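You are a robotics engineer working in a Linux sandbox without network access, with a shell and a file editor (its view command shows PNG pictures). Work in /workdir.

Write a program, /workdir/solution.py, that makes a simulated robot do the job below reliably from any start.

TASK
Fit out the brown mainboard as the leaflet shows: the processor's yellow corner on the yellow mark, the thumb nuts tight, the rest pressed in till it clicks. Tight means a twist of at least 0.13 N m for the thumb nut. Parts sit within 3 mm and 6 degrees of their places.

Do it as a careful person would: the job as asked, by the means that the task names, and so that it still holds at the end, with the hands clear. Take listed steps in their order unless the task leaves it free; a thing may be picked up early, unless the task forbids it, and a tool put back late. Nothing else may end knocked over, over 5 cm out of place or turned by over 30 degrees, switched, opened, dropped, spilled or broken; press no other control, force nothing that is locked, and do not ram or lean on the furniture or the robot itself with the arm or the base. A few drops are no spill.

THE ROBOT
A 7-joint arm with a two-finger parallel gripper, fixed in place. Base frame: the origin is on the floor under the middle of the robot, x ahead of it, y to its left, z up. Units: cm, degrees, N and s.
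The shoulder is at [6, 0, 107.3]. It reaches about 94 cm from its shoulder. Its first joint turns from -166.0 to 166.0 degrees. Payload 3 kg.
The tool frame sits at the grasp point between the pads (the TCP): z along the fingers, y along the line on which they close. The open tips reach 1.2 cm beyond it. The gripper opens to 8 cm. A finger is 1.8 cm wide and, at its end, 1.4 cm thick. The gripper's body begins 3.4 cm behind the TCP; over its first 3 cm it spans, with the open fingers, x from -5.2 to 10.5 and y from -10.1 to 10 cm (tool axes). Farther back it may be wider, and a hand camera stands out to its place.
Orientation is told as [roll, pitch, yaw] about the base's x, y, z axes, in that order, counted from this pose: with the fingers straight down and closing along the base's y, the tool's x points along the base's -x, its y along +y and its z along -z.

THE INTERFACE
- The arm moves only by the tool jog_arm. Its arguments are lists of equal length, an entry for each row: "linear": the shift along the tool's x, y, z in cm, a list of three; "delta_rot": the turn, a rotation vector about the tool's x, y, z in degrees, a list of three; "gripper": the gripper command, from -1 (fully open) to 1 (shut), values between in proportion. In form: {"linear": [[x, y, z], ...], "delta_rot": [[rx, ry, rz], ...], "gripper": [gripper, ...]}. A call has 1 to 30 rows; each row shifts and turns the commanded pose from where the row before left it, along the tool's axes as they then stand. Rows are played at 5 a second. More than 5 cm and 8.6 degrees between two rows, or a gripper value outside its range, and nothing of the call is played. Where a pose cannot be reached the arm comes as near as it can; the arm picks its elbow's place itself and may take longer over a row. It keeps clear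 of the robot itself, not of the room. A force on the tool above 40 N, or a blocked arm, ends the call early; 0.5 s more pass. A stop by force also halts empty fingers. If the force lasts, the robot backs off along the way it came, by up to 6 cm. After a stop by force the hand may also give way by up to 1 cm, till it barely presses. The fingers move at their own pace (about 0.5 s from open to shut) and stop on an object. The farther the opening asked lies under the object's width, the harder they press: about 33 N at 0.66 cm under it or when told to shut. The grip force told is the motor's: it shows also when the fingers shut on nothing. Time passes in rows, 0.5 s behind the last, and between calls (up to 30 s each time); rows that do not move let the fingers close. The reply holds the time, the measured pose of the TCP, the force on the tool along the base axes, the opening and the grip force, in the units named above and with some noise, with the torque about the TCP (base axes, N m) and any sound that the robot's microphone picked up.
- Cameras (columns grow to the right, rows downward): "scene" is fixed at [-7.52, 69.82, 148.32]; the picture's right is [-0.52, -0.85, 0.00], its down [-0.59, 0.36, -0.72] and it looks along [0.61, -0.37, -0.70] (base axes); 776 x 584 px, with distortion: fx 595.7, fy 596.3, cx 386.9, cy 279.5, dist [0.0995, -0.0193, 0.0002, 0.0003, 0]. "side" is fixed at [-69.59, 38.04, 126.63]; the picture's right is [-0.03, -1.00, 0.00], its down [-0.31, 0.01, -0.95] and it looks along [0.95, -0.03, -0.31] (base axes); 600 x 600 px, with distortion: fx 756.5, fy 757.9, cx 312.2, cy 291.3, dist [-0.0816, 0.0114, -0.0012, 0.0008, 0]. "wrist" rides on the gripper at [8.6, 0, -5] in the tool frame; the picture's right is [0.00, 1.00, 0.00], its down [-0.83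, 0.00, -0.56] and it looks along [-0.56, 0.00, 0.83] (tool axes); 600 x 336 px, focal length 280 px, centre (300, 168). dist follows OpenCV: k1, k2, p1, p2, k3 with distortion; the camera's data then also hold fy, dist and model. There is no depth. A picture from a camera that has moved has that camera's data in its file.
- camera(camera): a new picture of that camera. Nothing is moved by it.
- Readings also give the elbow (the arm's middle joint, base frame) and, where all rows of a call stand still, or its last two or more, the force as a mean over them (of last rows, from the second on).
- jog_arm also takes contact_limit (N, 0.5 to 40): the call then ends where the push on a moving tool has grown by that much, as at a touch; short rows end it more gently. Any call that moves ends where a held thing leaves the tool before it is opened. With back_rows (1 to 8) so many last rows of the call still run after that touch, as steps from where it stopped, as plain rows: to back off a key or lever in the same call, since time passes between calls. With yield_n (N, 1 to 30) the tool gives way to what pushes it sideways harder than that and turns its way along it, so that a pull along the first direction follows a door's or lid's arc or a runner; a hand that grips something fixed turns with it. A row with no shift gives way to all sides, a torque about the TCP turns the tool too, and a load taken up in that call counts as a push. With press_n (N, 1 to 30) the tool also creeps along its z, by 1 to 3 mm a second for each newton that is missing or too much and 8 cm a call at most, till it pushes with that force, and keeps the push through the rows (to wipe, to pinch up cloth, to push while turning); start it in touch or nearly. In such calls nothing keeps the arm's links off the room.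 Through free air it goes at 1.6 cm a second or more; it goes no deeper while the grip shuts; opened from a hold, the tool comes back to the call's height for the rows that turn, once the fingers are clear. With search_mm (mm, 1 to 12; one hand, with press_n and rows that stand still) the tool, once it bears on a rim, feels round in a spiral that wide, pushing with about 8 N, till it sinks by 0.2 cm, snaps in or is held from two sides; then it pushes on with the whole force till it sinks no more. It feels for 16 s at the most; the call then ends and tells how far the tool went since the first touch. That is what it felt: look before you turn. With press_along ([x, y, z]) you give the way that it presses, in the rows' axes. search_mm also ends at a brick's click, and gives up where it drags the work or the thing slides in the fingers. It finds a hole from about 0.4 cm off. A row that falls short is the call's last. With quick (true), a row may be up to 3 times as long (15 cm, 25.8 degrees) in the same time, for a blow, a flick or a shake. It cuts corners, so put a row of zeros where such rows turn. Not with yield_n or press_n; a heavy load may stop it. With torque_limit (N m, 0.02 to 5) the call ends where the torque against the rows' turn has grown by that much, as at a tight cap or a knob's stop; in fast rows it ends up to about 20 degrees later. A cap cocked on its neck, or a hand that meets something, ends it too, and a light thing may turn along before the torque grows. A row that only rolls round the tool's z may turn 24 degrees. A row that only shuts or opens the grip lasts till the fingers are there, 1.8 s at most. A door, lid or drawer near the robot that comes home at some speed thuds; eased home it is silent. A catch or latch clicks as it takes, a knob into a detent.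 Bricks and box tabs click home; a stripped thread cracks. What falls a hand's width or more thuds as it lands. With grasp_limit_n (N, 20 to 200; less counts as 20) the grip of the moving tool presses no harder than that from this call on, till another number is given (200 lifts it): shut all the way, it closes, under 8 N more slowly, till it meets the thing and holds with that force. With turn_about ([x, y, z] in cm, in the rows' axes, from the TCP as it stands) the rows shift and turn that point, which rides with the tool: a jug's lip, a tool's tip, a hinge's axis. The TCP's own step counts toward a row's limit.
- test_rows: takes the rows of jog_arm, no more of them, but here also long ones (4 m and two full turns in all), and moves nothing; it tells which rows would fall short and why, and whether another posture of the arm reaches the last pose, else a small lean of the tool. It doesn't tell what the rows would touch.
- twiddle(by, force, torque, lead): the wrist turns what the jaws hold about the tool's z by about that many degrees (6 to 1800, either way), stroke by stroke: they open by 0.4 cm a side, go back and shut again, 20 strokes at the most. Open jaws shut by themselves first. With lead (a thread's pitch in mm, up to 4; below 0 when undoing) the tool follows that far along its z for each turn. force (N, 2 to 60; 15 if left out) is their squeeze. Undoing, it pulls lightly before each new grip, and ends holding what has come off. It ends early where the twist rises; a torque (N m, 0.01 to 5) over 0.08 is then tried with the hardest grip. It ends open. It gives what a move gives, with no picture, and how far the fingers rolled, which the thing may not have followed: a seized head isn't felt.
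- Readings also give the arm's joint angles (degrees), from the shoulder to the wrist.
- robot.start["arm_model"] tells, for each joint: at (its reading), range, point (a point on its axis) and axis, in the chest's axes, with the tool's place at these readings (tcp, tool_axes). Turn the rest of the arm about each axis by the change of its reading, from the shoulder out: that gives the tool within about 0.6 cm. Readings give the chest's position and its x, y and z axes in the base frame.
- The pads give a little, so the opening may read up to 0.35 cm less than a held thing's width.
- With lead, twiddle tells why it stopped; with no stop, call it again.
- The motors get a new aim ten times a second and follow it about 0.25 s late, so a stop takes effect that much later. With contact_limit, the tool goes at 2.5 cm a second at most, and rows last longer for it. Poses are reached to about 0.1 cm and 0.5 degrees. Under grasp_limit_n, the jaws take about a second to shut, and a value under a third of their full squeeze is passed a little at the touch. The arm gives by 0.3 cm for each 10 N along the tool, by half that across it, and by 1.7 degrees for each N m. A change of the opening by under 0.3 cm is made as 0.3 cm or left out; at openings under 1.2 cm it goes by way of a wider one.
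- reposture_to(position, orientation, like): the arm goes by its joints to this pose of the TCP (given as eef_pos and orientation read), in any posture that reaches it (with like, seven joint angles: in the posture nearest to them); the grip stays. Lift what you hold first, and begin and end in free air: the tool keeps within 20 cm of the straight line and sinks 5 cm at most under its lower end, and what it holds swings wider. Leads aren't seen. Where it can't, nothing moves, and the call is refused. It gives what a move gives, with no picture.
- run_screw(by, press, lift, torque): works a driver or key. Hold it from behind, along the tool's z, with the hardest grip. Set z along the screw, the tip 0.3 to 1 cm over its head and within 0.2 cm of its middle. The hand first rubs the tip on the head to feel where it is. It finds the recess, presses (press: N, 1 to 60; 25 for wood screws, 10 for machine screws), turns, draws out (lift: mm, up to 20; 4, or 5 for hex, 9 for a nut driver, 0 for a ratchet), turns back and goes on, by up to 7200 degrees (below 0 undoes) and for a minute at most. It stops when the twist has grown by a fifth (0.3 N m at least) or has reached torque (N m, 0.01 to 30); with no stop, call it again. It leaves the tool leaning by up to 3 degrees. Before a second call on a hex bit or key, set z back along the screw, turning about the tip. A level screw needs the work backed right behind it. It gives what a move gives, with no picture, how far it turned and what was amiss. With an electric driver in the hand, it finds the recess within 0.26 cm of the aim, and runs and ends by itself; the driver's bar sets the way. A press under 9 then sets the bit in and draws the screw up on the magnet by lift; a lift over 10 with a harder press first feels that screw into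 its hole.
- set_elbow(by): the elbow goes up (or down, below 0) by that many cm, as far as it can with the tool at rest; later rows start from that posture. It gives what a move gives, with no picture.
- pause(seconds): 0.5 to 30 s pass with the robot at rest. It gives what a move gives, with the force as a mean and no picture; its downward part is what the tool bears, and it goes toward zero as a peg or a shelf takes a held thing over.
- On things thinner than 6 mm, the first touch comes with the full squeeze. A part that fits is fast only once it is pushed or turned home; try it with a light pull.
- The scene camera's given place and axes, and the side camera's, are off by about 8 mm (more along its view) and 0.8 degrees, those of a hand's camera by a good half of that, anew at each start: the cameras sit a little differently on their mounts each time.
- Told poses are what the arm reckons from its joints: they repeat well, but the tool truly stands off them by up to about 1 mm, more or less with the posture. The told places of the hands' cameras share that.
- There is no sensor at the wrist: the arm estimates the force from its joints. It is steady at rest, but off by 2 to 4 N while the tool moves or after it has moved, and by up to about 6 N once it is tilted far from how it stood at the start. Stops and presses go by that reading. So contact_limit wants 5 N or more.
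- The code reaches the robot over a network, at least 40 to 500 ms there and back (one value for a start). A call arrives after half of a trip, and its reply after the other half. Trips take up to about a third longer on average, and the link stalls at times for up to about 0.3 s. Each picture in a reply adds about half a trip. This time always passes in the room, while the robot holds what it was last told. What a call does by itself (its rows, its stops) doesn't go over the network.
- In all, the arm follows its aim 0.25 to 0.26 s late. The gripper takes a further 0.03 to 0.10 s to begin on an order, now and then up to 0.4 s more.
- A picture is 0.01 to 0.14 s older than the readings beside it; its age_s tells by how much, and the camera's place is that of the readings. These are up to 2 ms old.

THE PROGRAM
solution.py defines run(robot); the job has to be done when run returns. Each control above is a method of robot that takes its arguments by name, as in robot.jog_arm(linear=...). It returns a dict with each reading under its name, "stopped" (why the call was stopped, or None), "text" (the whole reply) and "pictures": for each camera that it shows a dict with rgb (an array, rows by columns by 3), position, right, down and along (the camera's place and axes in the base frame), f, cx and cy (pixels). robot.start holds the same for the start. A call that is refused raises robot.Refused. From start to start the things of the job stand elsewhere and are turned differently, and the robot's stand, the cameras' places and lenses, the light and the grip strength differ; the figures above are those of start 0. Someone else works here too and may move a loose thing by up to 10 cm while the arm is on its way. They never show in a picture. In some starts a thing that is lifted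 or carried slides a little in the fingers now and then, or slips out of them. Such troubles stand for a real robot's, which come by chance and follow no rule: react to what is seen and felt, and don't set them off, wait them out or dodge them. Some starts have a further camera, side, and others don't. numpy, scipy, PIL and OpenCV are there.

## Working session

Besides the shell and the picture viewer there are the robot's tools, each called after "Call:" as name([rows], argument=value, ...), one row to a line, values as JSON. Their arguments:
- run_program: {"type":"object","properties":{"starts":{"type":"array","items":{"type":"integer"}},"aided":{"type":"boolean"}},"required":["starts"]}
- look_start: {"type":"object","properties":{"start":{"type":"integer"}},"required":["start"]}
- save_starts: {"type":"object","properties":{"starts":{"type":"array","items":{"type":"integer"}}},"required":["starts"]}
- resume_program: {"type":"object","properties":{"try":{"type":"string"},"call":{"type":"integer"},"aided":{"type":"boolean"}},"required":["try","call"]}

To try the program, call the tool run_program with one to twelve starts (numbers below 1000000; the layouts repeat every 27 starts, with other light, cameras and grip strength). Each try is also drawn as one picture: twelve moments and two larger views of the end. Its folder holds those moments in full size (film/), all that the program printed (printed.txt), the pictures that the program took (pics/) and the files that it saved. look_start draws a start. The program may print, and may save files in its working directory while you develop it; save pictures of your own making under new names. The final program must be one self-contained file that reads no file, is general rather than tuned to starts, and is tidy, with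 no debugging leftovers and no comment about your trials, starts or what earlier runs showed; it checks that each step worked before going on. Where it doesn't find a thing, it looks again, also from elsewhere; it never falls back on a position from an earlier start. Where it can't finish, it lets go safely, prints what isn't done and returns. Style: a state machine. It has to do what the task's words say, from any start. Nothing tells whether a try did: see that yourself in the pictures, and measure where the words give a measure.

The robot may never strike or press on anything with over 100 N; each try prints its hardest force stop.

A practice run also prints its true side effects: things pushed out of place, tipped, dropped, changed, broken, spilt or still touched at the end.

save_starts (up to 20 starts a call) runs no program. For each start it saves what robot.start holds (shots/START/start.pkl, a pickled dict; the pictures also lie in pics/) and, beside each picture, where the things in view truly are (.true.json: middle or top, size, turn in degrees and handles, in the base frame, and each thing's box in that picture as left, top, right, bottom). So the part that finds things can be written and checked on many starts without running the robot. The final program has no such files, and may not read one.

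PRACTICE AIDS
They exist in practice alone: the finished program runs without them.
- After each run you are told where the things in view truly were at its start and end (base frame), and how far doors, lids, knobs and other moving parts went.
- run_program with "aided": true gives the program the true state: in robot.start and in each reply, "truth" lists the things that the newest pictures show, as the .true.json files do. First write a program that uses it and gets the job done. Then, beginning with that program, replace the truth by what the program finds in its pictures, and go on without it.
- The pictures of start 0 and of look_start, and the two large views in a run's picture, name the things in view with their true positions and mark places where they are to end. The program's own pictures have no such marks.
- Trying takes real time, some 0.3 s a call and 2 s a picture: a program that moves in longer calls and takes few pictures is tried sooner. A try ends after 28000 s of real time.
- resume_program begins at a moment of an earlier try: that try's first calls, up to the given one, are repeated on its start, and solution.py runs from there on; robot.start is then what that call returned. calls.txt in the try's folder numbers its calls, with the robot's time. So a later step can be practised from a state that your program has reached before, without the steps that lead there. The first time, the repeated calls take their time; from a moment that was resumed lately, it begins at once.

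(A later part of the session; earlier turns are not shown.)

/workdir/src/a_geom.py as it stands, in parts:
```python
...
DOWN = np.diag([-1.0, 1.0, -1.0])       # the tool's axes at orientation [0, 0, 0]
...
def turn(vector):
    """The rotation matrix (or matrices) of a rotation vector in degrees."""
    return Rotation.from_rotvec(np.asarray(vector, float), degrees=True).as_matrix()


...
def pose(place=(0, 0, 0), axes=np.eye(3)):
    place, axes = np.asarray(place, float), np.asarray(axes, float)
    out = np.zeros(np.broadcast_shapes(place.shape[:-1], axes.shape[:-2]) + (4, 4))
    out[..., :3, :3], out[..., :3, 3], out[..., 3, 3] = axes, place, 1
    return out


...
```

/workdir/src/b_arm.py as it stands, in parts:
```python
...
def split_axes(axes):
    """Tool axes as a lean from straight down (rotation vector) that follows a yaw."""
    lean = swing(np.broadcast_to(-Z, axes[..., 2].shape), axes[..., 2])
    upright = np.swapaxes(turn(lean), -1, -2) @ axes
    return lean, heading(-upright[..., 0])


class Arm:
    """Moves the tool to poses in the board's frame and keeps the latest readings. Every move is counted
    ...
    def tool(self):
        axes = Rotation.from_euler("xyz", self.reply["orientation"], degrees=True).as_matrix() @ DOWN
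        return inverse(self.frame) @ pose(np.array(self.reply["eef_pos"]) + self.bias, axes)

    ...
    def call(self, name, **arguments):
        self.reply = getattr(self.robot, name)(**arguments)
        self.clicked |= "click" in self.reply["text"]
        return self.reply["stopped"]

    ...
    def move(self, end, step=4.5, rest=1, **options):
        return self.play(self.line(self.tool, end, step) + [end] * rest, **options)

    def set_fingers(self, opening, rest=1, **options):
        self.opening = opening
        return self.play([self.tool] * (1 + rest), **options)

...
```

```bash
cd /workdir; ls runs/009_start5 | head -50; tail -n +19 runs/009_start5/log.txt; head -3 runs/009_start5/log.txt
```

```text
calls.txt
film
film.png
log.txt
o001.jpg
o002.jpg
o003.jpg
o004.jpg
o005.jpg
o006.jpg
o007.jpg
o008.jpg
o009.jpg
o010.jpg
o011.jpg
o012.jpg
o013.jpg
o014.jpg
o015.jpg
o016.jpg
o017.jpg
o018.jpg
o019.jpg
o020.jpg
o021.jpg
o022.jpg
o023.jpg
o024.jpg
o025.jpg
o026.jpg
o027.jpg
o028.jpg
o029.jpg
o030.jpg
o031.jpg
o032.jpg
o033.jpg
o034.jpg
o035.jpg
pics
printed.txt
replies.txt
solution.py
17 t38 #1 hover [sup 0.88 n 189 at [18.04 -9.48 -0.57]] d [ 0.08 -0.08  0.01]r[-0.   0.  -0.1]
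20 t42  at grasp [ 0.03  0.03 -0.03]r[-0.3  0.3  0.2]
21 t44  width 3.64 3.76 [ 0.21  0.64 -0.3 ]
22 t44 #2 in hand [sup 0.73 n 169 at [18.04 -9.46 -0.57]] d [0.01 0.02 0.  ]r[-0.3  0.1  0.1]
25 t48 #3 carried [sup 0.65 n 169 at [5.04 2.34 2.3 ]] d [ 0.02 -0.    0.01]r[0.  0.1 0.1] 3.64
25 t48 #4 board [sup 0.76 n 497 at [ 0.03 -0.    0.  ]] d [ 0.03 -0.    0.  ]r[-0.  0.  0.]
26 t49  lower 1.15 None [ 0.04 -0.11  1.11]r[ 0.2 -0.4 -0.1] [ 0.21  0.21 -0.1 ]
27 t50  lower 0.60 None [-0.05  0.04  0.63]r[-0.   0.3 -0.1] [-0.49 -0.5   0.2 ]
28 t53  lower -0.30 stopped in row 6: the force on the tool changed by as much as was asked; the commanded pose now lies on the row's line, as far along as the tool got [0.03 0.06 0.  ]r[ 0.3 -0.1 -0.2] [-1.06 -0.92  3.9 ]
31 t55 #5 placed [sup 0.72 n 156 at [5.06 2.21 0.51]] d [0.04 0.02 0.05]r[-0.4  0.5 -0.1]
31 t55  move narrow heat sink cost 0.2 w 1.4 at [0.   0.   0.55] lean 0 yaw 144 -> seat [11.   2.2  1. ] lean 0 yaw 0
33 t62 #6 hover [sup 0.87 n 80 at [-40.02   8.57  -0.56]] d [0.05 0.   0.01]r[ 0.  -0.  -0.6]
36 t66  at grasp [ 0.07 -0.   -0.  ]r[ 0.1 -0.2  0.2]
37 t67  width 1.34 1.40 [ 0.78 -1.34  0.3 ]
38 t67 #7 in hand [sup 0.93 n 41 at [-39.96   8.64  -0.5 ]] d [0.03 0.07 0.06]r[ 0.2 -0.2 -0. ]
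41 t75 #8 carried [sup 0.85 n 41 at [11.01  2.16  3.03]] d [ 0.02 -0.08  0.04]r[-0.3  0.   0. ] 1.34
41 t75 #9 board [sup 0.83 n 356 at [ 0.01  0.01 -0.  ]] d [ 0.01  0.01 -0.  ]r[0. 0. 0.]
42 t77  lower 1.15 None [-0.  -0.   1.1]r[ 0.1  0.1 -0.2] [ 0.29 -0.99  0.4 ]
43 t78  lower 0.60 None [0.01 0.01 0.6 ]r[ 0.   0.1 -0.2] [-0.21 -1.49  1.4 ]
44 t80  lower -0.30 stopped in row 5: the force on the tool changed by as much as was asked; the commanded pose now lies on the row's line, as far along as the tool got [ 0.01 -0.14  0.04]r[-0.8  0.   0.2] [ 1.35 -4.74 -4.4 ]
45 t81  press 10 False [ 0.01 -0.11  0.01]r[-0.6 -0.1  0.2] [ -0.12 -10.18  10.7 ]
46 t83  press 18 False [ 0.01 -0.09 -0.  ]r[-0.3 -0.1  0.2] [ -1.09 -14.99  17.5 ]
47 t85  press 26 False [ 0.   -0.05 -0.07]r[-0.1 -0.1  0.2] [ -2.22 -16.55  24.1 ]
48 t87  press 30 False [ 0.01 -0.04 -0.07]r[ 0.  -0.1  0.2] [ -2.   -18.31  29.91]
49 t88  eased [ 0.   -0.05 -0.07]r[ 0.  -0.1  0.2] [ -0.54 -11.03  10.5 ]
52 t91 #10 placed [sup 0.91 n 74 at [11.03  2.12  1.1 ]] d [ 0.01 -0.11  0.11]r[-0.7  0.3  0.2]
52 t91  move square heat sink cost 1.2 w 3.8 at [-0.    0.    0.73] lean 0 yaw 5 -> seat [-8.8 -7.2  0.8] lean 0 yaw 90
54 t95 #11 hover [sup 0.99 n 90 at [-29.93 -12.34  -0.85]] d [0.18 0.01 0.03]r[ 0.1  0.  -0.7]
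57 t100  at grasp [-0.07  0.1   0.03]r[0.4 0.1 0. ]
58 t101  width 3.74 3.80 [ 1.06 -1.62  0.9 ]
59 t101 #12 in hand [sup 1.00 n 43 at [-30.01 -12.4   -0.81]] d [ 0.02 -0.02  0.03]r[-0.4 -0.   0. ]
62 t107 #13 carried [sup 0.98 n 43 at [-8.79 -7.23  2.57]] d [0.01 0.02 0.03]r[-0.   0.2 -0. ] 3.74
62 t107 #14 board [sup 0.80 n 283 at [ 0.06  0.   -0.02]] d [ 0.06  0.   -0.02]r[-0. -0. -0.]
63 t108  lower 1.15 None [0.   0.03 1.12]r[0.1 0.  0.5] [ 1.42 -1.27  0.3 ]
64 t109  lower 0.60 None [-0.05 -0.08  0.59]r[ 0.1  0.  -0. ] [-0.63 -1.49  0.7 ]
65 t111  lower -0.30 stopped in row 5: the force on the tool changed by as much as was asked; the commanded pose now lies on the row's line, as far along as the tool got [-0.03  0.04  0.11]r[ 0.1  0.  -0. ] [ 0.07 -1.06  0.7 ]
66 t113  press 10 False [-0.05 -0.05  0.02]r[-0.3  0.   0.1] [ 1.42 -1.55 10.  ]
67 t115  press 18 False [-0.04 -0.06 -0.01]r[-0.3  0.1  0.1] [ 1.21 -4.31 17.5 ]
68 t116  press 26 False [-0.05 -0.03 -0.02]r[-0.2  0.1 -0. ] [ 0.38 -9.68 25.6 ]
69 t118  press 30 False [-0.03 -0.01 -0.08]r[-0.2  0.1  0.1] [  0.17 -10.6   29.7 ]
70 t119  eased [-0.03 -0.01 -0.07]r[-0.1  0.1  0.1] [-1.12 -2.83  8.2 ]
73 t122 #15 placed [sup 0.85 n 80 at [-8.68 -7.17  0.72]] d [ 0.05 -0.01 -0.02]r[-1.2 -0.2 -0.4]
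73 t122  move blue drive cost 2.5 w 7.2 at [-0.04 -0.36  1.25] lean 7 yaw 82 -> seat [-2.4  3.   0.6] lean 8 yaw 90
75 t126 #16 hover [sup 0.86 n 135 at [-30.58  -0.85  -1.01]] d [ 0.06 -0.03 -0.03]r[ 0.1 -0.   0.4]
78 t130  at grasp [-0.01 -0.06 -0.01]r[0.3 0.2 0.1]
79 t132  width 7.11 7.22 [-2.12 -0.57 -0.4 ]
80 t132 #17 in hand [sup 0.75 n 202 at [-30.8   -0.84  -1.19]] d [-0.22 -0.01 -0.17]r[ 0.1  1.7 -0.1]
83 t137 #18 carried [sup 0.88 n 201 at [-2.51  3.04  2.32]] d [-0.03  0.06 -0.01]r[-0.  -0.8 -0.3] 7.11
83 t137 #19 board [sup 0.80 n 503 at [ 0.02  0.03 -0.02]] d [ 0.02  0.03 -0.02]r[-0. -0.  0.]
84 t138  lower 1.15 None [0.03 0.01 1.18]r[ 0.   0.1 -0.2] [1.13 0.57 0.1 ]
85 t139  lower 0.60 None [-0.02 -0.02  0.58]r[-0.1  0.1  0.2] [ 1.13 -0.99  0.7 ]
86 t141  lower -0.30 stopped in row 6: the force on the tool changed by as much as was asked; the commanded pose now lies on the row's line, as far along as the tool got [-0.03  0.04  0.02]r[-0.2 -0.2 -0.1] [-1.55 -1.28  1.8 ]
87 t143  press 10 False [-0.05  0.07 -0.04]r[ 0.  -0.3 -0.1] [-2.32 -4.6   8.9 ]
88 t145  press 18 False [-0.07  0.08 -0.1 ]r[ 0.1 -0.3 -0.1] [-2.24 -8.91 18.7 ]
89 t147  press 26 False [-0.08  0.03 -0.14]r[-0.5 -0.2 -0.1] [ -1.66 -14.99  27.6 ]
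90 t149  press 30 False [-0.04  0.04 -0.19]r[-0.3 -0.2 -0.1] [ -0.67 -13.71  29.9 ]
91 t150  eased [-0.04  0.04 -0.19]r[-0.3 -0.2 -0.1] [-0.2  -4.74 10.  ]
94 t152 #20 placed [sup 0.82 n 170 at [-2.37  3.01  0.58]] d [-0.02 -0.04 -0.02]r[ 1.3 -0.1 -1.1]
94 t152  move coin cell cost 4.0 w 0.3 at [ 0.62  0.   -1.21] lean 0 yaw 90 -> seat [-4.4 -7.8  1. ] lean 0 yaw 90
96 t156 #21 hover [sup 0.95 n 18 at [-22.91 -10.01  -0.58]] d [ 0.14  0.06 -0.01]r[-0.  0. -0.]
99 t160  at grasp [-0.03 -0.05  0.05]r[-0.3  0.  -0. ]
100 t161  width 0.23 0.32 [-1.27 -1.56  1.4 ]
101 t161 #22 in hand [sup 0.74 n 17 at [-22.94 -10.    -0.62]] d [-0.01 -0.   -0.01]r[-0.1 -0.   0. ]
104 t166 #23 carried [sup 0.97 n 17 at [-4.35 -7.76  3.52]] d [0.   0.01 0.01]r[ 0. -0. -0.] 0.23
104 t166 #24 board [sup 0.79 n 509 at [ 0.06  0.05 -0.02]] d [ 0.06  0.05 -0.02]r[-0. -0. -0.]
105 t167  lower 1.70 None [ 0.01 -0.05 -1.72]r[ 0.1  0.3 -0.3] [-1.34 -0.22 -0.1 ]
106 t168  lower 1.15 None [-0.06  0.02 -1.18]r[-0.1 -0.2  0.2] [-1.27  0.7   0.4 ]
107 t170  lower -0.30 stopped in row 3: the force on the tool changed by as much as was asked; the commanded pose now lies on the row's line, as far along as the tool got [-0.03  0.01 -0.87]r[-0.1 -0.2  0.2] [ 0.78 -1.2   0.6 ]
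108 t172  press 10 False [-0.04 -0.01 -0.1 ]r[-0.1 -0.2  0.2] [ 0.78 -2.19  4.1 ]
109 t173  press 18 False [-0.04  0.02  0.21]r[-0.2 -0.3  0.3] [ 0.09 -6.57 16.7 ]
110 t174  press 26 False [-0.05  0.03  0.1 ]r[-0.1 -0.2  0.2] [-1.27 -2.69  3.8 ]
111 t176  press 30 False [-0.04  0.02  0.09]r[-0.1 -0.2  0.2] [ 0.5  -2.61  4.4 ]
112 t176  eased [-0.04  0.02  0.04]r[-0.1 -0.2  0.2] [ 0.71 -0.85  1.5 ]
115 t179 #25 placed [sup 0.87 n 26 at [-4.31 -7.74  1.  ]] d [ 0.04  0.01 -0.  ]r[ 0.2 -0.   1.2]
115 t179  move finned cooler cost 0.0 w 5.6 at [0.   0.   0.35] lean 0 yaw 0 -> seat [5.  2.2 2.3] lean 0 yaw 0
117 t183 #26 hover [sup 0.78 n 353 at [21.5   0.05 -0.04]] d [ 0.02 -0.03 -0.05]r[-0.1  0.1 -0. ]
120 t187  at grasp [-0.   -0.06 -0.02]r[0.3 0.  0.1]
121 t188  width 5.79 5.60 [-0.92  0.35  1.3 ]
122 t188 #27 in hand [sup 0.72 n 207 at [21.57  0.08  0.02]] d [ 0.02 -0.    0.04]r[ 1.1  0.  -0. ]
125 t193 #28 carried [sup 0.70 n 204 at [4.98 2.18 5.13]] d [ 0.02 -0.03 -0.01]r[-0.2 -0.1 -0.1] 5.79
125 t193 #29 board [sup 0.75 n 497 at [ 0.02  0.07 -0.02]] d [ 0.02  0.07 -0.02]r[-0. -0. -0.]
126 t194  lower 2.15 None [ 0.04 -0.02  2.1 ]r[0.  0.4 0.1] [ 0.35  1.34 -1.3 ]
127 t195  lower 1.60 None [ 0.03 -0.02  1.59]r[ 0.2 -0.4  0. ] [ 0.35 -0.49 -2.9 ]
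128 t198  lower -0.30 stopped in row 11: the force on the tool changed by as much as was asked; the commanded pose now lies on the row's line, as far along as the tool got [0.02 0.04 0.  ]r[-0.3 -0.1  0. ] [-1.13 -1.84 -0.4 ]
129 t200  press 10 False [ 0.01  0.09 -0.06]r[-0.2  0.   0. ] [-1.27 -2.26  6.8 ]
130 t202  press 18 False [ 0.04  0.1  -0.14]r[0. 0. 0.] [-2.4  -3.11 14.  ]
131 t203  press 26 False [ 0.04  0.12 -0.18]r[0.1 0.  0. ] [-3.66 -8.06 24.4 ]
132 t205  press 30 False [-0.    0.18 -0.28]r[0.3 0.1 0.1] [-2.52 -9.33 27.9 ]
133 t206  eased [ 0.01  0.17 -0.25]r[0.1 0.  0.1] [-2.25 -4.67 13.7 ]
136 t209 #30 placed [sup 0.83 n 280 at [5.06 2.34 2.27]] d [0.02 0.09 0.01]r[ 0.1 -0.2  0.1]
136 t209  move thumb nut cost 0.2 w 1.7 at [0.   0.   1.74] lean 0 yaw 31 -> seat [ 8.9 -1.7  3.1] lean 0 yaw 30
138 t216 #31 hover [sup 0.95 n 61 at [15.72 11.97  0.3 ]] d [ 0.15 -0.05 -0.01]r[0.  0.  0.1]
141 t220  at grasp [-0.02  0.01 -0.04]r[ 0.3 -0.2  0.1]
142 t221  width 1.70 1.74 [-0.42 -0.    1.5 ]
143 t221 #32 in hand [sup 0.92 n 42 at [15.76 11.97  0.34]] d [ 0.02 -0.02  0.06]r[0.6 0.5 0. ]
146 t226 #33 carried [sup 0.78 n 42 at [ 8.79 -1.65  5.86]] d [-0.04  0.03  0.04]r[-1.5 -1.  -0. ] 1.70
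146 t226 #34 board [sup 0.85 n 866 at [ 0.03  0.11 -0.03]] d [ 0.03  0.11 -0.03]r[-0.  -0.  -0.1]
147 t227  lower 1.90 None [ 0.03 -0.03  1.94]r[0.1 0.2 0.1] [-1.2  -1.06  0.  ]
148 t228  lower 1.35 None [-0.03  0.05  1.3 ]r[0.1 0.2 0.1] [ 0.07 -0.35  1.  ]
149 t230  lower -0.30 stopped in row 6: the force on the tool changed by as much as was asked; the commanded pose now lies on the row's line, as far along as the tool got [-0.05 -0.01  0.54]r[-0.  -0.  -0.3] [ 0.08 -1.77  2.6 ]
150 t289  twiddle clock: 288.6
eef_pos: [55.68, 30.98, 80.39]
orientation: [0.5, 1.9, -106.4]
contact_force: [0.6, 0.9, -1.1]
mean force: [0.37, 0.77, -0.86]
wrist_torque: [-0.13, 0.05, 0.1]
grip_width: 2.79
finger_force: 0.0
joint angles: [57.2, 33.8, -24.3, 118.9, 28.0, 30.8, 118.9]
elbow: [21.78, 18.19, 129.41]
chest position: [0.02, 0.01, 107.3]
chest axes: [[1.0, 0.0, 0.0], [0.0, 1.0, 0.0], [0.0, 0.0, 1.0]]
stops so far: 2, the hardest at 40 N
fingers rolled: 1080.0
strokes: 7 [ 0.01 -0.01  0.55]r[ -1.1  -6.2 178.7]
151 t356  twiddle clock: 355.6
eef_pos: [55.67, 30.96, 80.36]
orientation: [0.6, 2.0, -107.0]
contact_force: [-0.1, -0.8, 1.4]
mean force: [-0.28, -0.91, 1.04]
wrist_torque: [0.24, -0.14, 0.14]
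grip_width: 2.81
finger_force: 0.0
joint angles: [57.5, 33.9, -24.5, 119.1, 28.5, 30.6, 119.2]
elbow: [21.69, 18.29, 129.39]
chest position: [0.02, 0.01, 107.3]
chest axes: [[1.0, 0.0, 0.0], [0.0, 1.0, 0.0], [0.0, 0.0, 1.0]]
stops so far: 2, the hardest at 40 N
fingers rolled: 1080.0
strokes: 7 [ 0.01 -0.03  0.52]r[ -1.3  -6.3 178.1]
152 t420  twiddle clock: 420.2
eef_pos: [55.77, 30.84, 80.85]
orientation: [0.2, 1.7, -107.9]
contact_force: [-0.9, 0.2, 0.3]
mean force: [-1.98, 0.25, 0.19]
wrist_torque: [-0.03, -0.17, -0.01]
grip_width: 2.78
finger_force: 0.0
joint angles: [60.0, 34.0, -27.3, 118.7, 30.3, 32.5, 118.9]
elbow: [21.2, 18.71, 129.41]
chest position: [0.02, 0.01, 107.3]
chest axes: [[1.0, 0.0, 0.0], [0.0, 1.0, 0.0], [0.0, 0.0, 1.0]]
stops so far: 2, the hardest at 40 N
fingers rolled: 900.0
strokes: 6 [ 0.13 -0.13  1.01]r[ -0.7  -5.8 177.2]
155 t422 #35 placed [sup 0.92 n 58 at [ 8.97 -1.65  3.14]] d [0.   0.01 0.  ]r[-0.3 -0.5  0.1]
155 t422  move thumb nut cost 0.2 w 1.7 at [0.   0.   1.36] lean 0 yaw 11 -> seat [1.1 6.1 3.1] lean 0 yaw 45
3 t8  board [sup 0.90 n 1554 at [-0.41  0.07  1.41]]
15 t30  calibrated [sup 0.85 n 7876 at [ 0.17 -0.42  0.07]] 6 [-0.32 -0.41 -0.19] [0.02 0.2  0.29]
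15 t30  processor [17.96 -9.4  -0.58]r[-0.   0.   0.1]
```

```bash
cd /workdir && grep -n -i "sound\|click\|heard" runs/009_start5/replies.txt | cut -c1-900 | head -20; sed -n '45,48p;108,111p;149,156p' runs/009_start5/replies.txt | sed 's/chest position.*1.0\]\]//' | cut -c1-700; tail -12 runs/009_start5/calls.txt | cut -c1-400
```

```text
44:44 jog_arm {'linear': 6, 'gripper': 6, 'delta_rot': 6, 'contact_limit': 7.0} clock: 79.5 | eef_pos: [59.85, 32.2, 76.49] | orientation: [-0.1, 0.2, 44.9] | contact_force: [-2.4, -4.3, -4.4] | wrist_torque: [-0.06, 0.02, 0.21] | grip_width: 1.34 | finger_force: 28.8 | joint angles: [29.4, 41.1, 1.4, 107.5, -2.2, 31.6, -12.5] | elbow: [29.42, 13.42, 125.72] | joints allow a turn about the tool's z of: [160.0, -230.0] | chest position: [0.02, -0.0, 107.31] | chest axes: [[1.0, 0.0, 0.0], [0.0, 1.0, 0.0], [0.0, 0.0, 1.0]] | heard: snap | stopped in row 5: the force on the tool changed by as much as was asked; the commanded pose now lies on the row's line, as far along as the tool got
68:68 jog_arm {'linear': 6, 'gripper': 6, 'delta_rot': 6, 'press_n': 26, 'press_along': [-0.006871144082445843, 0.011944120779980881, 0.9999050581719211]} clock: 116.5 | eef_pos: [39.28, 39.68, 76.34] | orientation: [-0.6, 0.4, 134.8] | contact_force: [-6.6, -7.1, 25.6] | mean force: [-5.65, -6.93, 25.18] | wrist_torque: [-0.13, -0.04, 0.08] | grip_width: 3.74 | finger_force: 28.4 | joint angles: [29.8, 31.4, 16.9, 130.7, -26.7, 20.6, -65.5] | elbow: [24.9, 13.6, 130.21] | joints allow a turn about the tool's z of: [250.0, -170.0] | chest position: [-0.03, -0.04, 107.31] | chest axes: [[1.0, 0.0, 0.0005], [0.0, 1.0, 0.0005], [-0.0005, -0.0005, 1.0]] | heard: snap
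89:89 jog_arm {'linear': 6, 'gripper': 6, 'delta_rot': 6, 'press_n': 26, 'press_along': [-0.12522397786794714, 0.006653702126639991, 0.9921061856550133]} clock: 146.8 | eef_pos: [50.71, 42.13, 76.71] | orientation: [0.2, 7.1, 135.0] | contact_force: [-11.8, -9.4, 27.6] | mean force: [-10.42, -7.7, 25.33] | wrist_torque: [-0.11, -0.18, 0.26] | grip_width: 7.11 | finger_force: 28.5 | joint angles: [30.0, 40.8, 14.1, 109.3, -29.8, 34.2, -68.9] | elbow: [28.09, 15.1, 126.01] | joints allow a turn about the tool's z of: [240.0, -160.0] | chest position: [-0.08, -0.05, 107.28] | chest axes: [[1.0, 0.0, 0.0006], [0.0, 1.0, 0.0005], [-0.0006, -0.0005, 1.0]] | heard: snap
109:109 jog_arm {'linear': 6, 'gripper': 6, 'delta_rot': 6, 'press_n': 18, 'press_along': [-0.0033819622229063514, -0.00376381404288689, 0.9999871979357409]} clock: 173.3 | eef_pos: [41.58, 36.58, 76.94] | orientation: [0.1, 0.3, 134.5] | contact_force: [-4.6, -4.7, 16.7] | mean force: [-4.42, -5.27, 15.52] | wrist_torque: [0.19, -0.17, 0.15] | grip_width: 0.23 | finger_force: 29.0 | joint angles: [24.2, 29.9, 18.2, 132.0, -26.2, 21.4, -69.8] | elbow: [25.5, 11.6, 130.79] | joints allow a turn about the tool's z of: [250.0, -160.0] | chest position: [-0.04, -0.03, 107.3] | chest axes: [[1.0, 0.0, 0.0004], [0.0, 1.0, 0.0003], [-0.0004, -0.0003, 1.0]] | heard: snap
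45 jog_arm {'linear': 6, 'gripper': 6, 'delta_rot': 6, 'press_n': 10, 'press_along': [-0.0037632611481722015, 0.0016351975669179801, 0.9999915819617928]} clock: 81.3 | eef_pos: [59.87, 32.22, 76.46] | orientation: [-0.2, 0.0, 44.9] | contact_force: [-7.3, -7.1, 10.7] | mean force: [-6.73, -6.76, 9.15] | wrist_torque: [-0.03, 0.05, 0.19] | grip_width: 1.34 | finger_force: 29.7 | joint angles: [29.4, 41.2, 1.5, 107.6, -2.2, 31.2, -12.5] | elbow: [29.42, 13.42, 125.72] | joints allow a turn about the tool's z of: [160.0, -230.0] | 
46 jog_arm {'linear': 6, 'gripper': 6, 'delta_rot': 6, 'press_n': 18, 'press_along': [-0.0002726115446627596, 0.0033805333379452935, 0.9999942488221112]} clock: 83.1 | eef_pos: [59.88, 32.23, 76.45] | orientation: [-0.2, -0.3, 44.9] | contact_force: [-11.4, -9.8, 17.5] | mean force: [-11.0, -9.41, 17.0] | wrist_torque: [0.05, 0.0, 0.21] | grip_width: 1.34 | finger_force: 28.9 | joint angles: [29.4, 41.2, 1.5, 107.7, -2.1, 30.9, -12.6] | elbow: [29.4, 13.4, 125.59] | joints allow a turn about the tool's z of: [160.0, -230.0] | 
47 jog_arm {'linear': 6, 'gripper': 6, 'delta_rot': 6, 'press_n': 26, 'press_along': [0.0049633557973417924, 0.0033804904714620776, 0.9999819685291345]} clock: 85.0 | eef_pos: [59.9, 32.27, 76.38] | orientation: [-0.2, -0.5, 44.9] | contact_force: [-13.3, -10.1, 24.1] | mean force: [-14.43, -10.89, 24.51] | wrist_torque: [-0.02, 0.02, 0.19] | grip_width: 1.34 | finger_force: 29.3 | joint angles: [29.3, 41.3, 1.6, 107.7, -2.1, 30.6, -12.6] | elbow: [29.51, 13.41, 125.61] | joints allow a turn about the tool's z of: [160.0, -230.0] | 
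48 jog_arm {'linear': 6, 'gripper': 6, 'delta_rot': 6, 'press_n': 30, 'press_along': [0.008453933956748816, 0.0033804087287413703, 0.9999585510597343]} clock: 86.8 | eef_pos: [59.91, 32.27, 76.38] | orientation: [-0.2, -0.6, 44.9] | contact_force: [-14.4, -11.5, 29.9] | mean force: [-14.29, -11.56, 29.58] | wrist_torque: [0.0, 0.03, 0.24] | grip_width: 1.34 | finger_force: 29.1 | joint angles: [29.3, 41.3, 1.6, 107.7, -2.1, 30.5, -12.6] | elbow: [29.51, 13.41, 125.61] | joints allow a turn about the tool's z of: [160.0, -230.0] | 
108 jog_arm {'linear': 6, 'gripper': 6, 'delta_rot': 6, 'press_n': 10, 'press_along': [-0.0033819622229063514, -0.00376381404288689, 0.9999871979357409]} clock: 171.5 | eef_pos: [41.56, 36.56, 77.25] | orientation: [0.2, 0.2, 134.6] | contact_force: [-1.0, -2.1, 4.1] | mean force: [-1.21, -1.22, 5.74] | wrist_torque: [0.2, -0.15, 0.19] | grip_width: 0.23 | finger_force: 29.6 | joint angles: [23.8, 29.4, 18.7, 132.3, -25.7, 21.8, -70.2] | elbow: [25.41, 11.4, 131.01] | joints allow a turn about the tool's z of: [250.0, -160.0] | 
109 jog_arm {'linear': 6, 'gripper': 6, 'delta_rot': 6, 'press_n': 18, 'press_along': [-0.0033819622229063514, -0.00376381404288689, 0.9999871979357409]} clock: 173.3 | eef_pos: [41.58, 36.58, 76.94] | orientation: [0.1, 0.3, 134.5] | contact_force: [-4.6, -4.7, 16.7] | mean force: [-4.42, -5.27, 15.52] | wrist_torque: [0.19, -0.17, 0.15] | grip_width: 0.23 | finger_force: 29.0 | joint angles: [24.2, 29.9, 18.2, 132.0, -26.2, 21.4, -69.8] | elbow: [25.5, 11.6, 130.79] | joints allow a turn about the tool's z of: [250.0, -160.0] |  | heard: snap
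110 jog_arm {'linear': 6, 'gripper': 6, 'delta_rot': 6, 'press_n': 26, 'press_along': [-0.005127752346845347, -0.0020186786063648796, 0.9999848154309919]} clock: 174.5 | eef_pos: [41.6, 36.58, 77.05] | orientation: [0.2, 0.2, 134.6] | contact_force: [-2.8, -1.0, 3.8] | mean force: [-6.67, -7.11, 23.14] | wrist_torque: [0.11, -0.33, 0.2] | grip_width: 0.23 | finger_force: 28.6 | joint angles: [23.9, 29.8, 18.5, 132.1, -26.0, 21.6, -70.1] | elbow: [25.49, 11.5, 130.8] | joints allow a turn about the tool's z of: [250.0, -160.0] |  | stops so far: 1, the hardest at 40 N | stopped in row 3: the force on the tool passed its limit at 40 N (the readings are from after the stop); the commanded pose 
111 jog_arm {'linear': 6, 'gripper': 6, 'delta_rot': 6, 'press_n': 30, 'press_along': [-0.0033819622229063514, -0.00376381404288689, 0.9999871979357409]} clock: 175.5 | eef_pos: [41.59, 36.58, 77.06] | orientation: [0.2, 0.2, 134.6] | contact_force: [-1.5, -2.2, 4.4] | mean force: [-4.05, -2.89, 10.34] | wrist_torque: [0.35, -0.2, 0.15] | grip_width: 0.23 | finger_force: 28.9 | joint angles: [23.8, 29.8, 18.6, 132.1, -26.0, 21.6, -70.1] | elbow: [25.49, 11.5, 130.8] | joints allow a turn about the tool's z of: [250.0, -160.0] |  | stops so far: 2, the hardest at 40 N | stopped in row 2: the force on the tool passed its limit at 40 N (the readings are from after the stop); the commanded pose 
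149 jog_arm {'linear': 10, 'gripper': 10, 'delta_rot': 10, 'contact_limit': 7.0} clock: 230.1 | eef_pos: [55.67, 30.95, 80.38] | orientation: [-0.2, -2.0, 74.5] | contact_force: [-1.2, -1.3, 2.6] | wrist_torque: [0.12, -0.27, 0.16] | grip_width: 1.7 | finger_force: 29.2 | joint angles: [19.3, 31.3, 11.9, 120.0, -10.4, 28.0, -36.0] | elbow: [27.5, 9.3, 130.11] | joints allow a turn about the tool's z of: [200.0, -200.0] |  | stops so far: 2, the hardest at 40 N | stopped in row 6: the force on the tool changed by as much as was asked; the commanded pose now lies on the row's line, as far along as the tool got
150 twiddle {'by': 1800, 'lead': 0.8, 'torque': 0.2} clock: 288.6 | eef_pos: [55.68, 30.98, 80.39] | orientation: [0.5, 1.9, -106.4] | contact_force: [0.6, 0.9, -1.1] | mean force: [0.37, 0.77, -0.86] | wrist_torque: [-0.13, 0.05, 0.1] | grip_width: 2.79 | finger_force: 0.0 | joint angles: [57.2, 33.8, -24.3, 118.9, 28.0, 30.8, 118.9] | elbow: [21.78, 18.19, 129.41] |  | stops so far: 2, the hardest at 40 N | fingers rolled: 1080.0 | strokes: 7
151 twiddle {'by': 1800, 'lead': 0.8, 'torque': 0.2} clock: 355.6 | eef_pos: [55.67, 30.96, 80.36] | orientation: [0.6, 2.0, -107.0] | contact_force: [-0.1, -0.8, 1.4] | mean force: [-0.28, -0.91, 1.04] | wrist_torque: [0.24, -0.14, 0.14] | grip_width: 2.81 | finger_force: 0.0 | joint angles: [57.5, 33.9, -24.5, 119.1, 28.5, 30.6, 119.2] | elbow: [21.69, 18.29, 129.39] |  | stops so far: 2, the hardest at 40 N | fingers rolled: 1080.0 | strokes: 7
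152 twiddle {'by': 1800, 'lead': 0.8, 'torque': 0.2} clock: 420.2 | eef_pos: [55.77, 30.84, 80.85] | orientation: [0.2, 1.7, -107.9] | contact_force: [-0.9, 0.2, 0.3] | mean force: [-1.98, 0.25, 0.19] | wrist_torque: [-0.03, -0.17, -0.01] | grip_width: 2.78 | finger_force: 0.0 | joint angles: [60.0, 34.0, -27.3, 118.7, 30.3, 32.5, 118.9] | elbow: [21.2, 18.71, 129.41] |  | stops so far: 2, the hardest at 40 N | fingers rolled: 900.0 | strokes: 6
153 jog_arm {'linear': 2, 'gripper': 2, 'delta_rot': 2} clock: 421.3 | eef_pos: [55.77, 30.85, 80.85] | orientation: [0.2, 1.7, -107.9] | contact_force: [-0.9, 0.3, 0.0] | mean force: [-1.0, 0.2, 0.08] | wrist_torque: [-0.05, -0.19, -0.03] | grip_width: 2.38 | finger_force: 0.1 | joint angles: [60.0, 34.0, -27.3, 118.7, 30.3, 32.5, 118.9] | elbow: [21.2, 18.71, 129.41] | joints allow a turn about the tool's z of: [20.0, -360.0] |  | stops so far: 2, the hardest at 40 N
154 jog_arm {'linear': 2, 'gripper': 2, 'delta_rot': 2} clock: 422.3 | eef_pos: [55.77, 30.85, 84.86] | orientation: [0.2, 1.8, -107.9] | contact_force: [-0.2, -0.3, -0.8] | wrist_torque: [0.13, -0.06, 0.08] | grip_width: 2.38 | finger_force: 0.0 | joint angles: [67.0, 30.7, -35.3, 119.4, 30.7, 37.2, 118.8] | elbow: [18.99, 18.29, 131.01] | joints allow a turn about the tool's z of: [20.0, -360.0] |  | stops so far: 2, the hardest at 40 N
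155 camera {'camera': 'wrist'} taken
156 jog_arm {'linear': 30, 'gripper': 30, 'delta_rot': 30} clock: 426.7 | eef_pos: [58.63, 29.31, 84.32] | orientation: [-0.5, 1.5, -132.8] | contact_force: [-1.8, 0.6, 0.5] | wrist_torque: [-0.06, -0.18, 0.26] | grip_width: 2.78 | finger_force: 0.1 | joint angles: [95.5, 80.7, -82.0, 110.5, 85.6, 79.0, 118.7] | elbow: [11.09, 32.0, 111.19] | out of reach, approached as far as the arm can: row 4 (row 4: joint 7 at its end (1 is at the shoulder); short by 0.4 cm and 3.0 degrees) | joints allow a turn about the tool's z of: [0.0, -330.0] |  | stops so far: 2, the hardest at 40 N
145 225.7 s jog_arm
146 225.8 s camera
147 227.1 s jog_arm
148 228.2 s jog_arm
149 230.1 s jog_arm
150 288.6 s twiddle
151 355.6 s twiddle
152 420.2 s twiddle
153 421.3 s jog_arm
154 422.3 s jog_arm
155 422.4 s camera
156 426.7 s jog_arm
```

View /workdir/runs/009_start5/film.png

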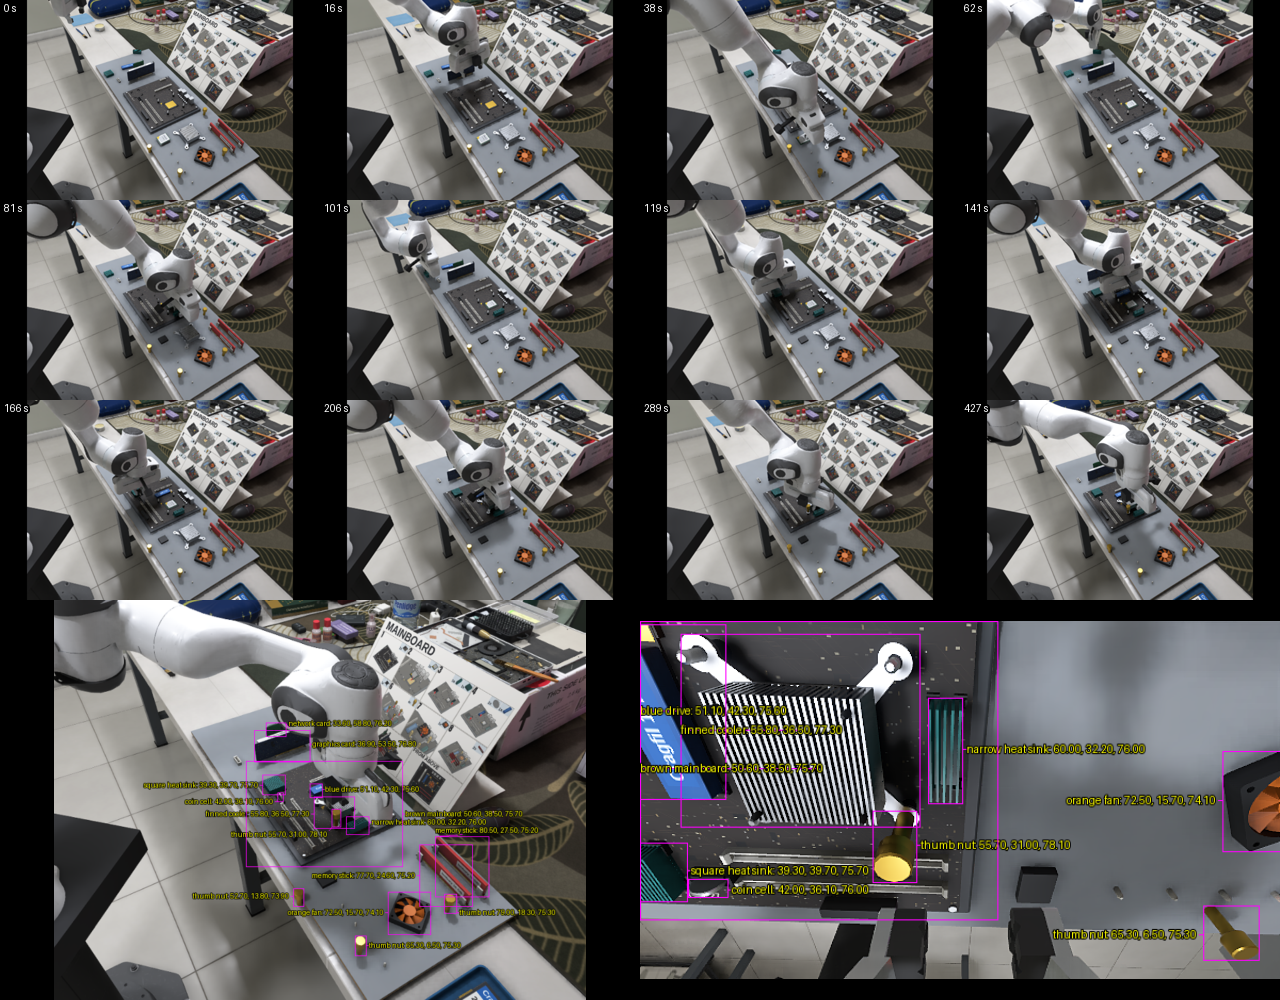

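```bash
cd /workdir && cat > solution.py <<'EOF'
import numpy as np
def nut(r):
    t=r['truth']; t=t['things'] if isinstance(t,dict) and 'things' in t else t
    if isinstance(t,dict): t=sum((v['things'] if isinstance(v,dict) else v for v in t.values()),[])
    q=[q for q in t if q['name']=='thumb nut' and q['centre'][2]>77]
    return q[0] if q else None
def run(robot):
    print(list(robot.start.keys()))
    r=robot.camera(camera='wrist'); print(nut(r))
    def jog(n,dz,rz,g,**k): return robot.jog_arm(linear=[[0,0,dz/n]]*n,delta_rot=[[0,0,rz/n]]*n,gripper=[g]*n,**k)
    for i in range(14):
        a=jog(4,.03,84,1); b=jog(4,.03,84,1)
        q=nut(robot.camera(camera='wrist'))
        print(i,a['wrist_torque'][2],b['wrist_torque'][2],b['contact_force'],b['eef_pos'],b['orientation'][2],q and (q['centre'],q['yaw']),b['stopped'],[l for l in b['text'].split('\n') if 'heard' in l])
        jog(1,0,0,.35); c=jog(8,0,-168,.35); jog(1,0,0,1)
EOF
```

```text
(no output)
```

Call:
resume_program(try="009_start5", call=149, aided=true)

```text
start 5: the program ran to its end; ended at 345 s after 85 calls; force stops 4, the hardest at 40 N; side effects: mb cooler is still touched; picture: runs/010_start5/film.png
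truly, at the start (base frame, cm): processor middle [56.6, 19.1, 74.4], turned -45.0 degrees; finned cooler middle [65.8, 23.3, 75.0], turned -45.0 degrees; thumb nut middle [65.3, 6.4, 75.3], turned 176.0 degrees; thumb nut middle [70.1, 35.9, 75.3], turned -14.0 degrees; thumb nut middle [78.9, 18.2, 75.3], turned 41.0 degrees; thumb nut middle [52.7, 13.8, 73.9], turned 155.0 degrees; orange fan middle [72.5, 15.6, 74.1], turned -101.0 degrees; memory stick middle [77.6, 24.6, 75.2], turned -45.0 degrees; memory stick middle [80.5, 27.4, 75.2], turned -45.0 degrees; graphics card middle [36.8, 53.5, 76.8], turned -45.0 degrees; network card middle [33.7, 58.7, 76.2], turned -45.0 degrees; blue drive middle [28.4, 59.6, 74.0], turned -53.0 degrees; square heat sink middle [20.6, 51.1, 74.1], turned -130.0 degrees; narrow heat sink middle [28.4, 72.9, 74.4], turned -81.0 degrees; coin cell middle [27.2, 47.7, 74.4], turned -45.0 degrees
truly, at the end (base frame, cm): processor middle [54.1, 34.3, 75.4], turned -52.0 degrees; finned cooler middle [54.2, 34.2, 77.3], turned -52.0 degrees; thumb nut middle [65.2, 6.4, 75.3], turned 176.0 degrees; thumb nut middle [53.4, 28.8, 78.2], turned -94.0 degrees; thumb nut middle [78.8, 18.2, 75.3], turned 41.0 degrees; thumb nut middle [52.6, 13.7, 73.9], turned 155.0 degrees; orange fan middle [72.4, 15.6, 74.1], turned -101.0 degrees; memory stick middle [77.5, 24.5, 75.2], turned -45.0 degrees; memory stick middle [80.4, 27.3, 75.2], turned -45.0 degrees; graphics card middle [36.8, 53.5, 76.7], turned -45.0 degrees; network card middle [33.6, 58.7, 76.2], turned -45.0 degrees; blue drive middle [50.2, 40.6, 75.5], turned -52.0 degrees; square heat sink middle [38.2, 39.3, 75.7], turned -52.0 degrees; narrow heat sink middle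 [57.8, 29.5, 75.9], turned 128.0 degrees; coin cell middle [40.5, 35.5, 75.9], turned -52.0 degrees; brown mainboard middle [49.3, 36.8, 75.6], turned -52.0 degrees
['stopped', 'text', 'clock', 'eef_pos', 'orientation', 'contact_force', 'wrist_torque', 'grip_width', 'finger_force', 'joint angles', 'elbow', "joints allow a turn about the tool's z of", 'chest position', 'chest axes', 'stops so far', 'stopped in row 6', 'truth', 'pictures', 'arm_model']
{'name': 'thumb nut', 'centre': [55.7, 31.1, 78.6], 'size': [1.8, 1.8, 3.8], 'yaw': -16.0, 'tilt': 0, 'foot_top_z': [76.7, 80.5]}
0 0.31 0.26 [0.7, 4.6, 0.8] [55.75, 31.08, 80.37] -93.3 ([55.7, 31.1, 78.6], 176.0) None []
1 0.19 0.23 [1.1, 3.1, 0.7] [55.73, 31.07, 80.35] -93.8 ([55.7, 31.1, 78.5], 8.0) None []
2 0.3 0.19 [2.0, 2.3, 1.2] [55.74, 31.06, 80.2] -93.9 ([55.7, 31.1, 78.5], -161.0) None []
3 0.23 0.35 [-0.2, 5.2, 2.8] [55.72, 31.08, 80.1] -93.8 ([55.7, 31.1, 78.5], 30.0) None []
4 0.27 0.19 [0.9, 3.4, 2.3] [55.72, 31.05, 80.01] -94.0 ([55.7, 31.1, 78.4], -139.0) None []
5 0.17 0.29 [-2.9, -1.5, 4.0] [55.72, 31.09, 80.02] -93.7 ([55.7, 31.1, 78.4], 56.0) None []
6 0.12 0.21 [-3.1, 0.7, 3.3] [55.71, 31.14, 80.04] -93.8 ([55.7, 31.1, 78.3], -117.0) None []
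7 0.08 0.12 [-4.0, 3.5, 8.1] [55.74, 31.27, 80.09] -93.6 ([55.7, 31.0, 78.3], 87.0) None []
8 0.21 0.08 [-4.2, 4.7, 9.5] [55.72, 31.27, 80.12] -93.7 ([55.7, 31.0, 78.3], -71.0) None []
9 0.25 0.28 [24.2, -1.1, 2.5] [56.9, 30.7, 80.18] -93.6 ([55.0, 30.3, 78.3], 31.0) None []
10 0.12 -0.02 [2.2, 3.2, 1.8] [55.84, 31.18, 79.69] -93.6 ([54.1, 29.7, 78.3], 54.0) None []
11 0.19 0.17 [-3.7, -0.5, 5.6] [55.67, 30.97, 79.49] -94.0 ([53.9, 29.4, 78.2], -121.0) None []
12 0.17 0.19 [0.8, -6.0, 3.0] [55.81, 30.71, 79.45] -60.5 ([53.8, 29.2, 78.2], 67.0) None []
13 0.06 0.31 [5.2, -23.6, 11.6] [55.17, 31.09, 79.5] -60.0 ([53.8, 29.0, 78.1], -78.0) None []
```

```bash
cd /workdir && ls src && cat > solution.py <<'EOF'
import numpy as np
def nut(r):
    t=r['truth']; t=t['things'] if isinstance(t,dict) and 'things' in t else t
    if isinstance(t,dict): t=sum((v['things'] if isinstance(v,dict) else v for v in t.values()),[])
    q=[q for q in t if q['name']=='thumb nut' and q['centre'][2]>77]
    return q[0] if q else None
def run(robot):
    for i,by in enumerate((900,720,360,360)):
        b=robot.twiddle(by=by,lead=1.0,torque=0.2,force=30)
        q=nut(robot.camera(camera='wrist'))
        print(i,b['clock'],b['contact_force'],b['eef_pos'],b['orientation'],q and (q['centre'],q['yaw']),b['stopped'],b['text'].split('\n')[12:])
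EOF
```

```text
a_geom.py
b_arm.py
c_vision.py
d_things.py
e_plan.py
f_find.py
g_job.py
z_dev.py
```

Call:
resume_program(try="009_start5", call=149, aided=true)

```text
start 5: the program ran to its end; ended at 389 s after 8 calls; force stops 0; side effects: none; picture: runs/011_start5/film.png
truly, at the start (base frame, cm): processor middle [56.6, 19.1, 74.4], turned -45.0 degrees; finned cooler middle [65.8, 23.3, 75.0], turned -45.0 degrees; thumb nut middle [65.3, 6.4, 75.3], turned 176.0 degrees; thumb nut middle [70.1, 35.9, 75.3], turned -14.0 degrees; thumb nut middle [78.9, 18.2, 75.3], turned 41.0 degrees; thumb nut middle [52.7, 13.8, 73.9], turned 155.0 degrees; orange fan middle [72.5, 15.6, 74.1], turned -101.0 degrees; memory stick middle [77.6, 24.6, 75.2], turned -45.0 degrees; memory stick middle [80.5, 27.4, 75.2], turned -45.0 degrees; graphics card middle [36.8, 53.5, 76.8], turned -45.0 degrees; network card middle [33.7, 58.7, 76.2], turned -45.0 degrees; blue drive middle [28.4, 59.6, 74.0], turned -53.0 degrees; square heat sink middle [20.6, 51.1, 74.1], turned -130.0 degrees; narrow heat sink middle [28.4, 72.9, 74.4], turned -81.0 degrees; coin cell middle [27.2, 47.7, 74.4], turned -45.0 degrees
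truly, at the end (base frame, cm): processor middle [55.7, 36.5, 75.5], turned -45.0 degrees; finned cooler middle [55.8, 36.5, 77.3], turned -45.0 degrees; thumb nut middle [65.3, 6.5, 75.3], turned 176.0 degrees; thumb nut middle [55.7, 31.0, 78.1], turned -44.0 degrees; thumb nut middle [78.9, 18.3, 75.3], turned 41.0 degrees; thumb nut middle [52.7, 13.8, 73.9], turned 155.0 degrees; orange fan middle [72.5, 15.6, 74.1], turned -101.0 degrees; memory stick middle [77.7, 24.6, 75.2], turned -45.0 degrees; memory stick middle [80.5, 27.4, 75.2], turned -45.0 degrees; graphics card middle [36.9, 53.5, 76.8], turned -45.0 degrees; network card middle [33.7, 58.8, 76.2], turned -45.0 degrees; blue drive middle [51.1, 42.3, 75.6], turned -45.0 degrees; square heat sink middle [39.3, 39.7, 75.7], turned -45.0 degrees; narrow heat sink middle [59.9, 32.3, 76.0], turned 135.0 degrees; coin cell middle [42.0, 36.2, 76.0], turned -45.0 degrees; brown mainboard middle [50.6, 38.5, 75.7], turned -45.0 degrees
0 280.0 [-0.2, -1.2, -0.3] [55.73, 31.02, 80.39] [0.7, 2.1, -106.2] ([55.7, 31.1, 78.4], 163.0) None ['stops so far: 2, the hardest at 40 N', 'fingers rolled: 900.0', 'strokes: 6']
1 326.6 [-2.0, 0.2, -0.3] [55.71, 30.98, 80.28] [0.8, 2.2, -106.8] ([55.7, 31.1, 78.2], 163.0) None ['stops so far: 2, the hardest at 40 N', 'fingers rolled: 720.0', 'strokes: 5']
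2 352.4 [0.8, -1.8, 1.6] [55.73, 31.02, 80.29] [0.9, 2.3, -106.8] ([55.7, 31.1, 78.2], 163.0) None ['stops so far: 2, the hardest at 40 N', 'fingers rolled: 360.0', 'strokes: 3']
3 388.4 [0.3, -0.2, 0.6] [55.61, 30.97, 80.59] [2.3, 1.1, -52.3] ([55.7, 31.0, 78.1], -44.0) None ['stops so far: 2, the hardest at 40 N', 'fingers rolled: 360.0', 'strokes: 5']
```

```bash
cd /workdir && cat src/[a-e]_*.py > solution.py && cat >> solution.py <<'EOF'
np.set_printoptions(suppress=True, precision=2, linewidth=200)
def nut(r):
    t=r['truth']; t=t['things'] if isinstance(t,dict) and 'things' in t else t
    if isinstance(t,dict): t=sum((v['things'] if isinstance(v,dict) else v for v in t.values()),[])
    q=[q for q in t if q['name']=='thumb nut' and q['centre'][2]>77]
    return (q[0]['centre'],q[0]['yaw']) if q else None
def run(robot):
    arm=Arm(robot); arm.set_fingers(2.7)
    yaw=split_axes(arm.tool[:3,:3])[1]
    home=pose([55.68,31.0,80.3],turn(Z*yaw)@DOWN); arm.move(home); arm.move(home)
    def jog(n,rz,g,**k): arm.call('jog_arm',linear=[[0,0,0]]*n,delta_rot=[[0,0,rz/n]]*n,gripper=[g]*n,**k); return arm.reply
    def rep(tag):
        b=arm.reply; print(tag,b['clock'],b['wrist_torque'][2],b['contact_force'],b['eef_pos'],b['orientation'],b['grip_width'],nut(robot.camera(camera='wrist')),b['stopped'],b['text'].split('\n')[13:] if 'tw' in tag else '')
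    def torque(): return np.round([robot.pause(seconds=.5)['wrist_torque'][2] for _ in range(5)],2)
    jog(6,-140,.33)
    for i in range(7):
        jog(1,0,1); jog(12,280,1,torque_limit=0.13)
        if i>4: print(torque())
        rep('own'); jog(1,0,.33); jog(12,-280,.33)
        if arm.reply['stopped']: break
    jog(6,140,.33)
    arm.call('twiddle',by=540,lead=0.8,torque=0.14); rep('tw')
    print(arm.reply['text'])
    arm.move(pose(home[:3,3],turn(Z*split_axes(arm.tool[:3,:3])[1])@DOWN))
    jog(3,-60,.33); jog(1,0,1)
    for a in (3,3,10,20):
        jog(4,a,1); print(a,torque()); rep('static')
    jog(1,0,.33); jog(4,10,.33); print('free',torque())
EOF
```

```text
(no output)
```

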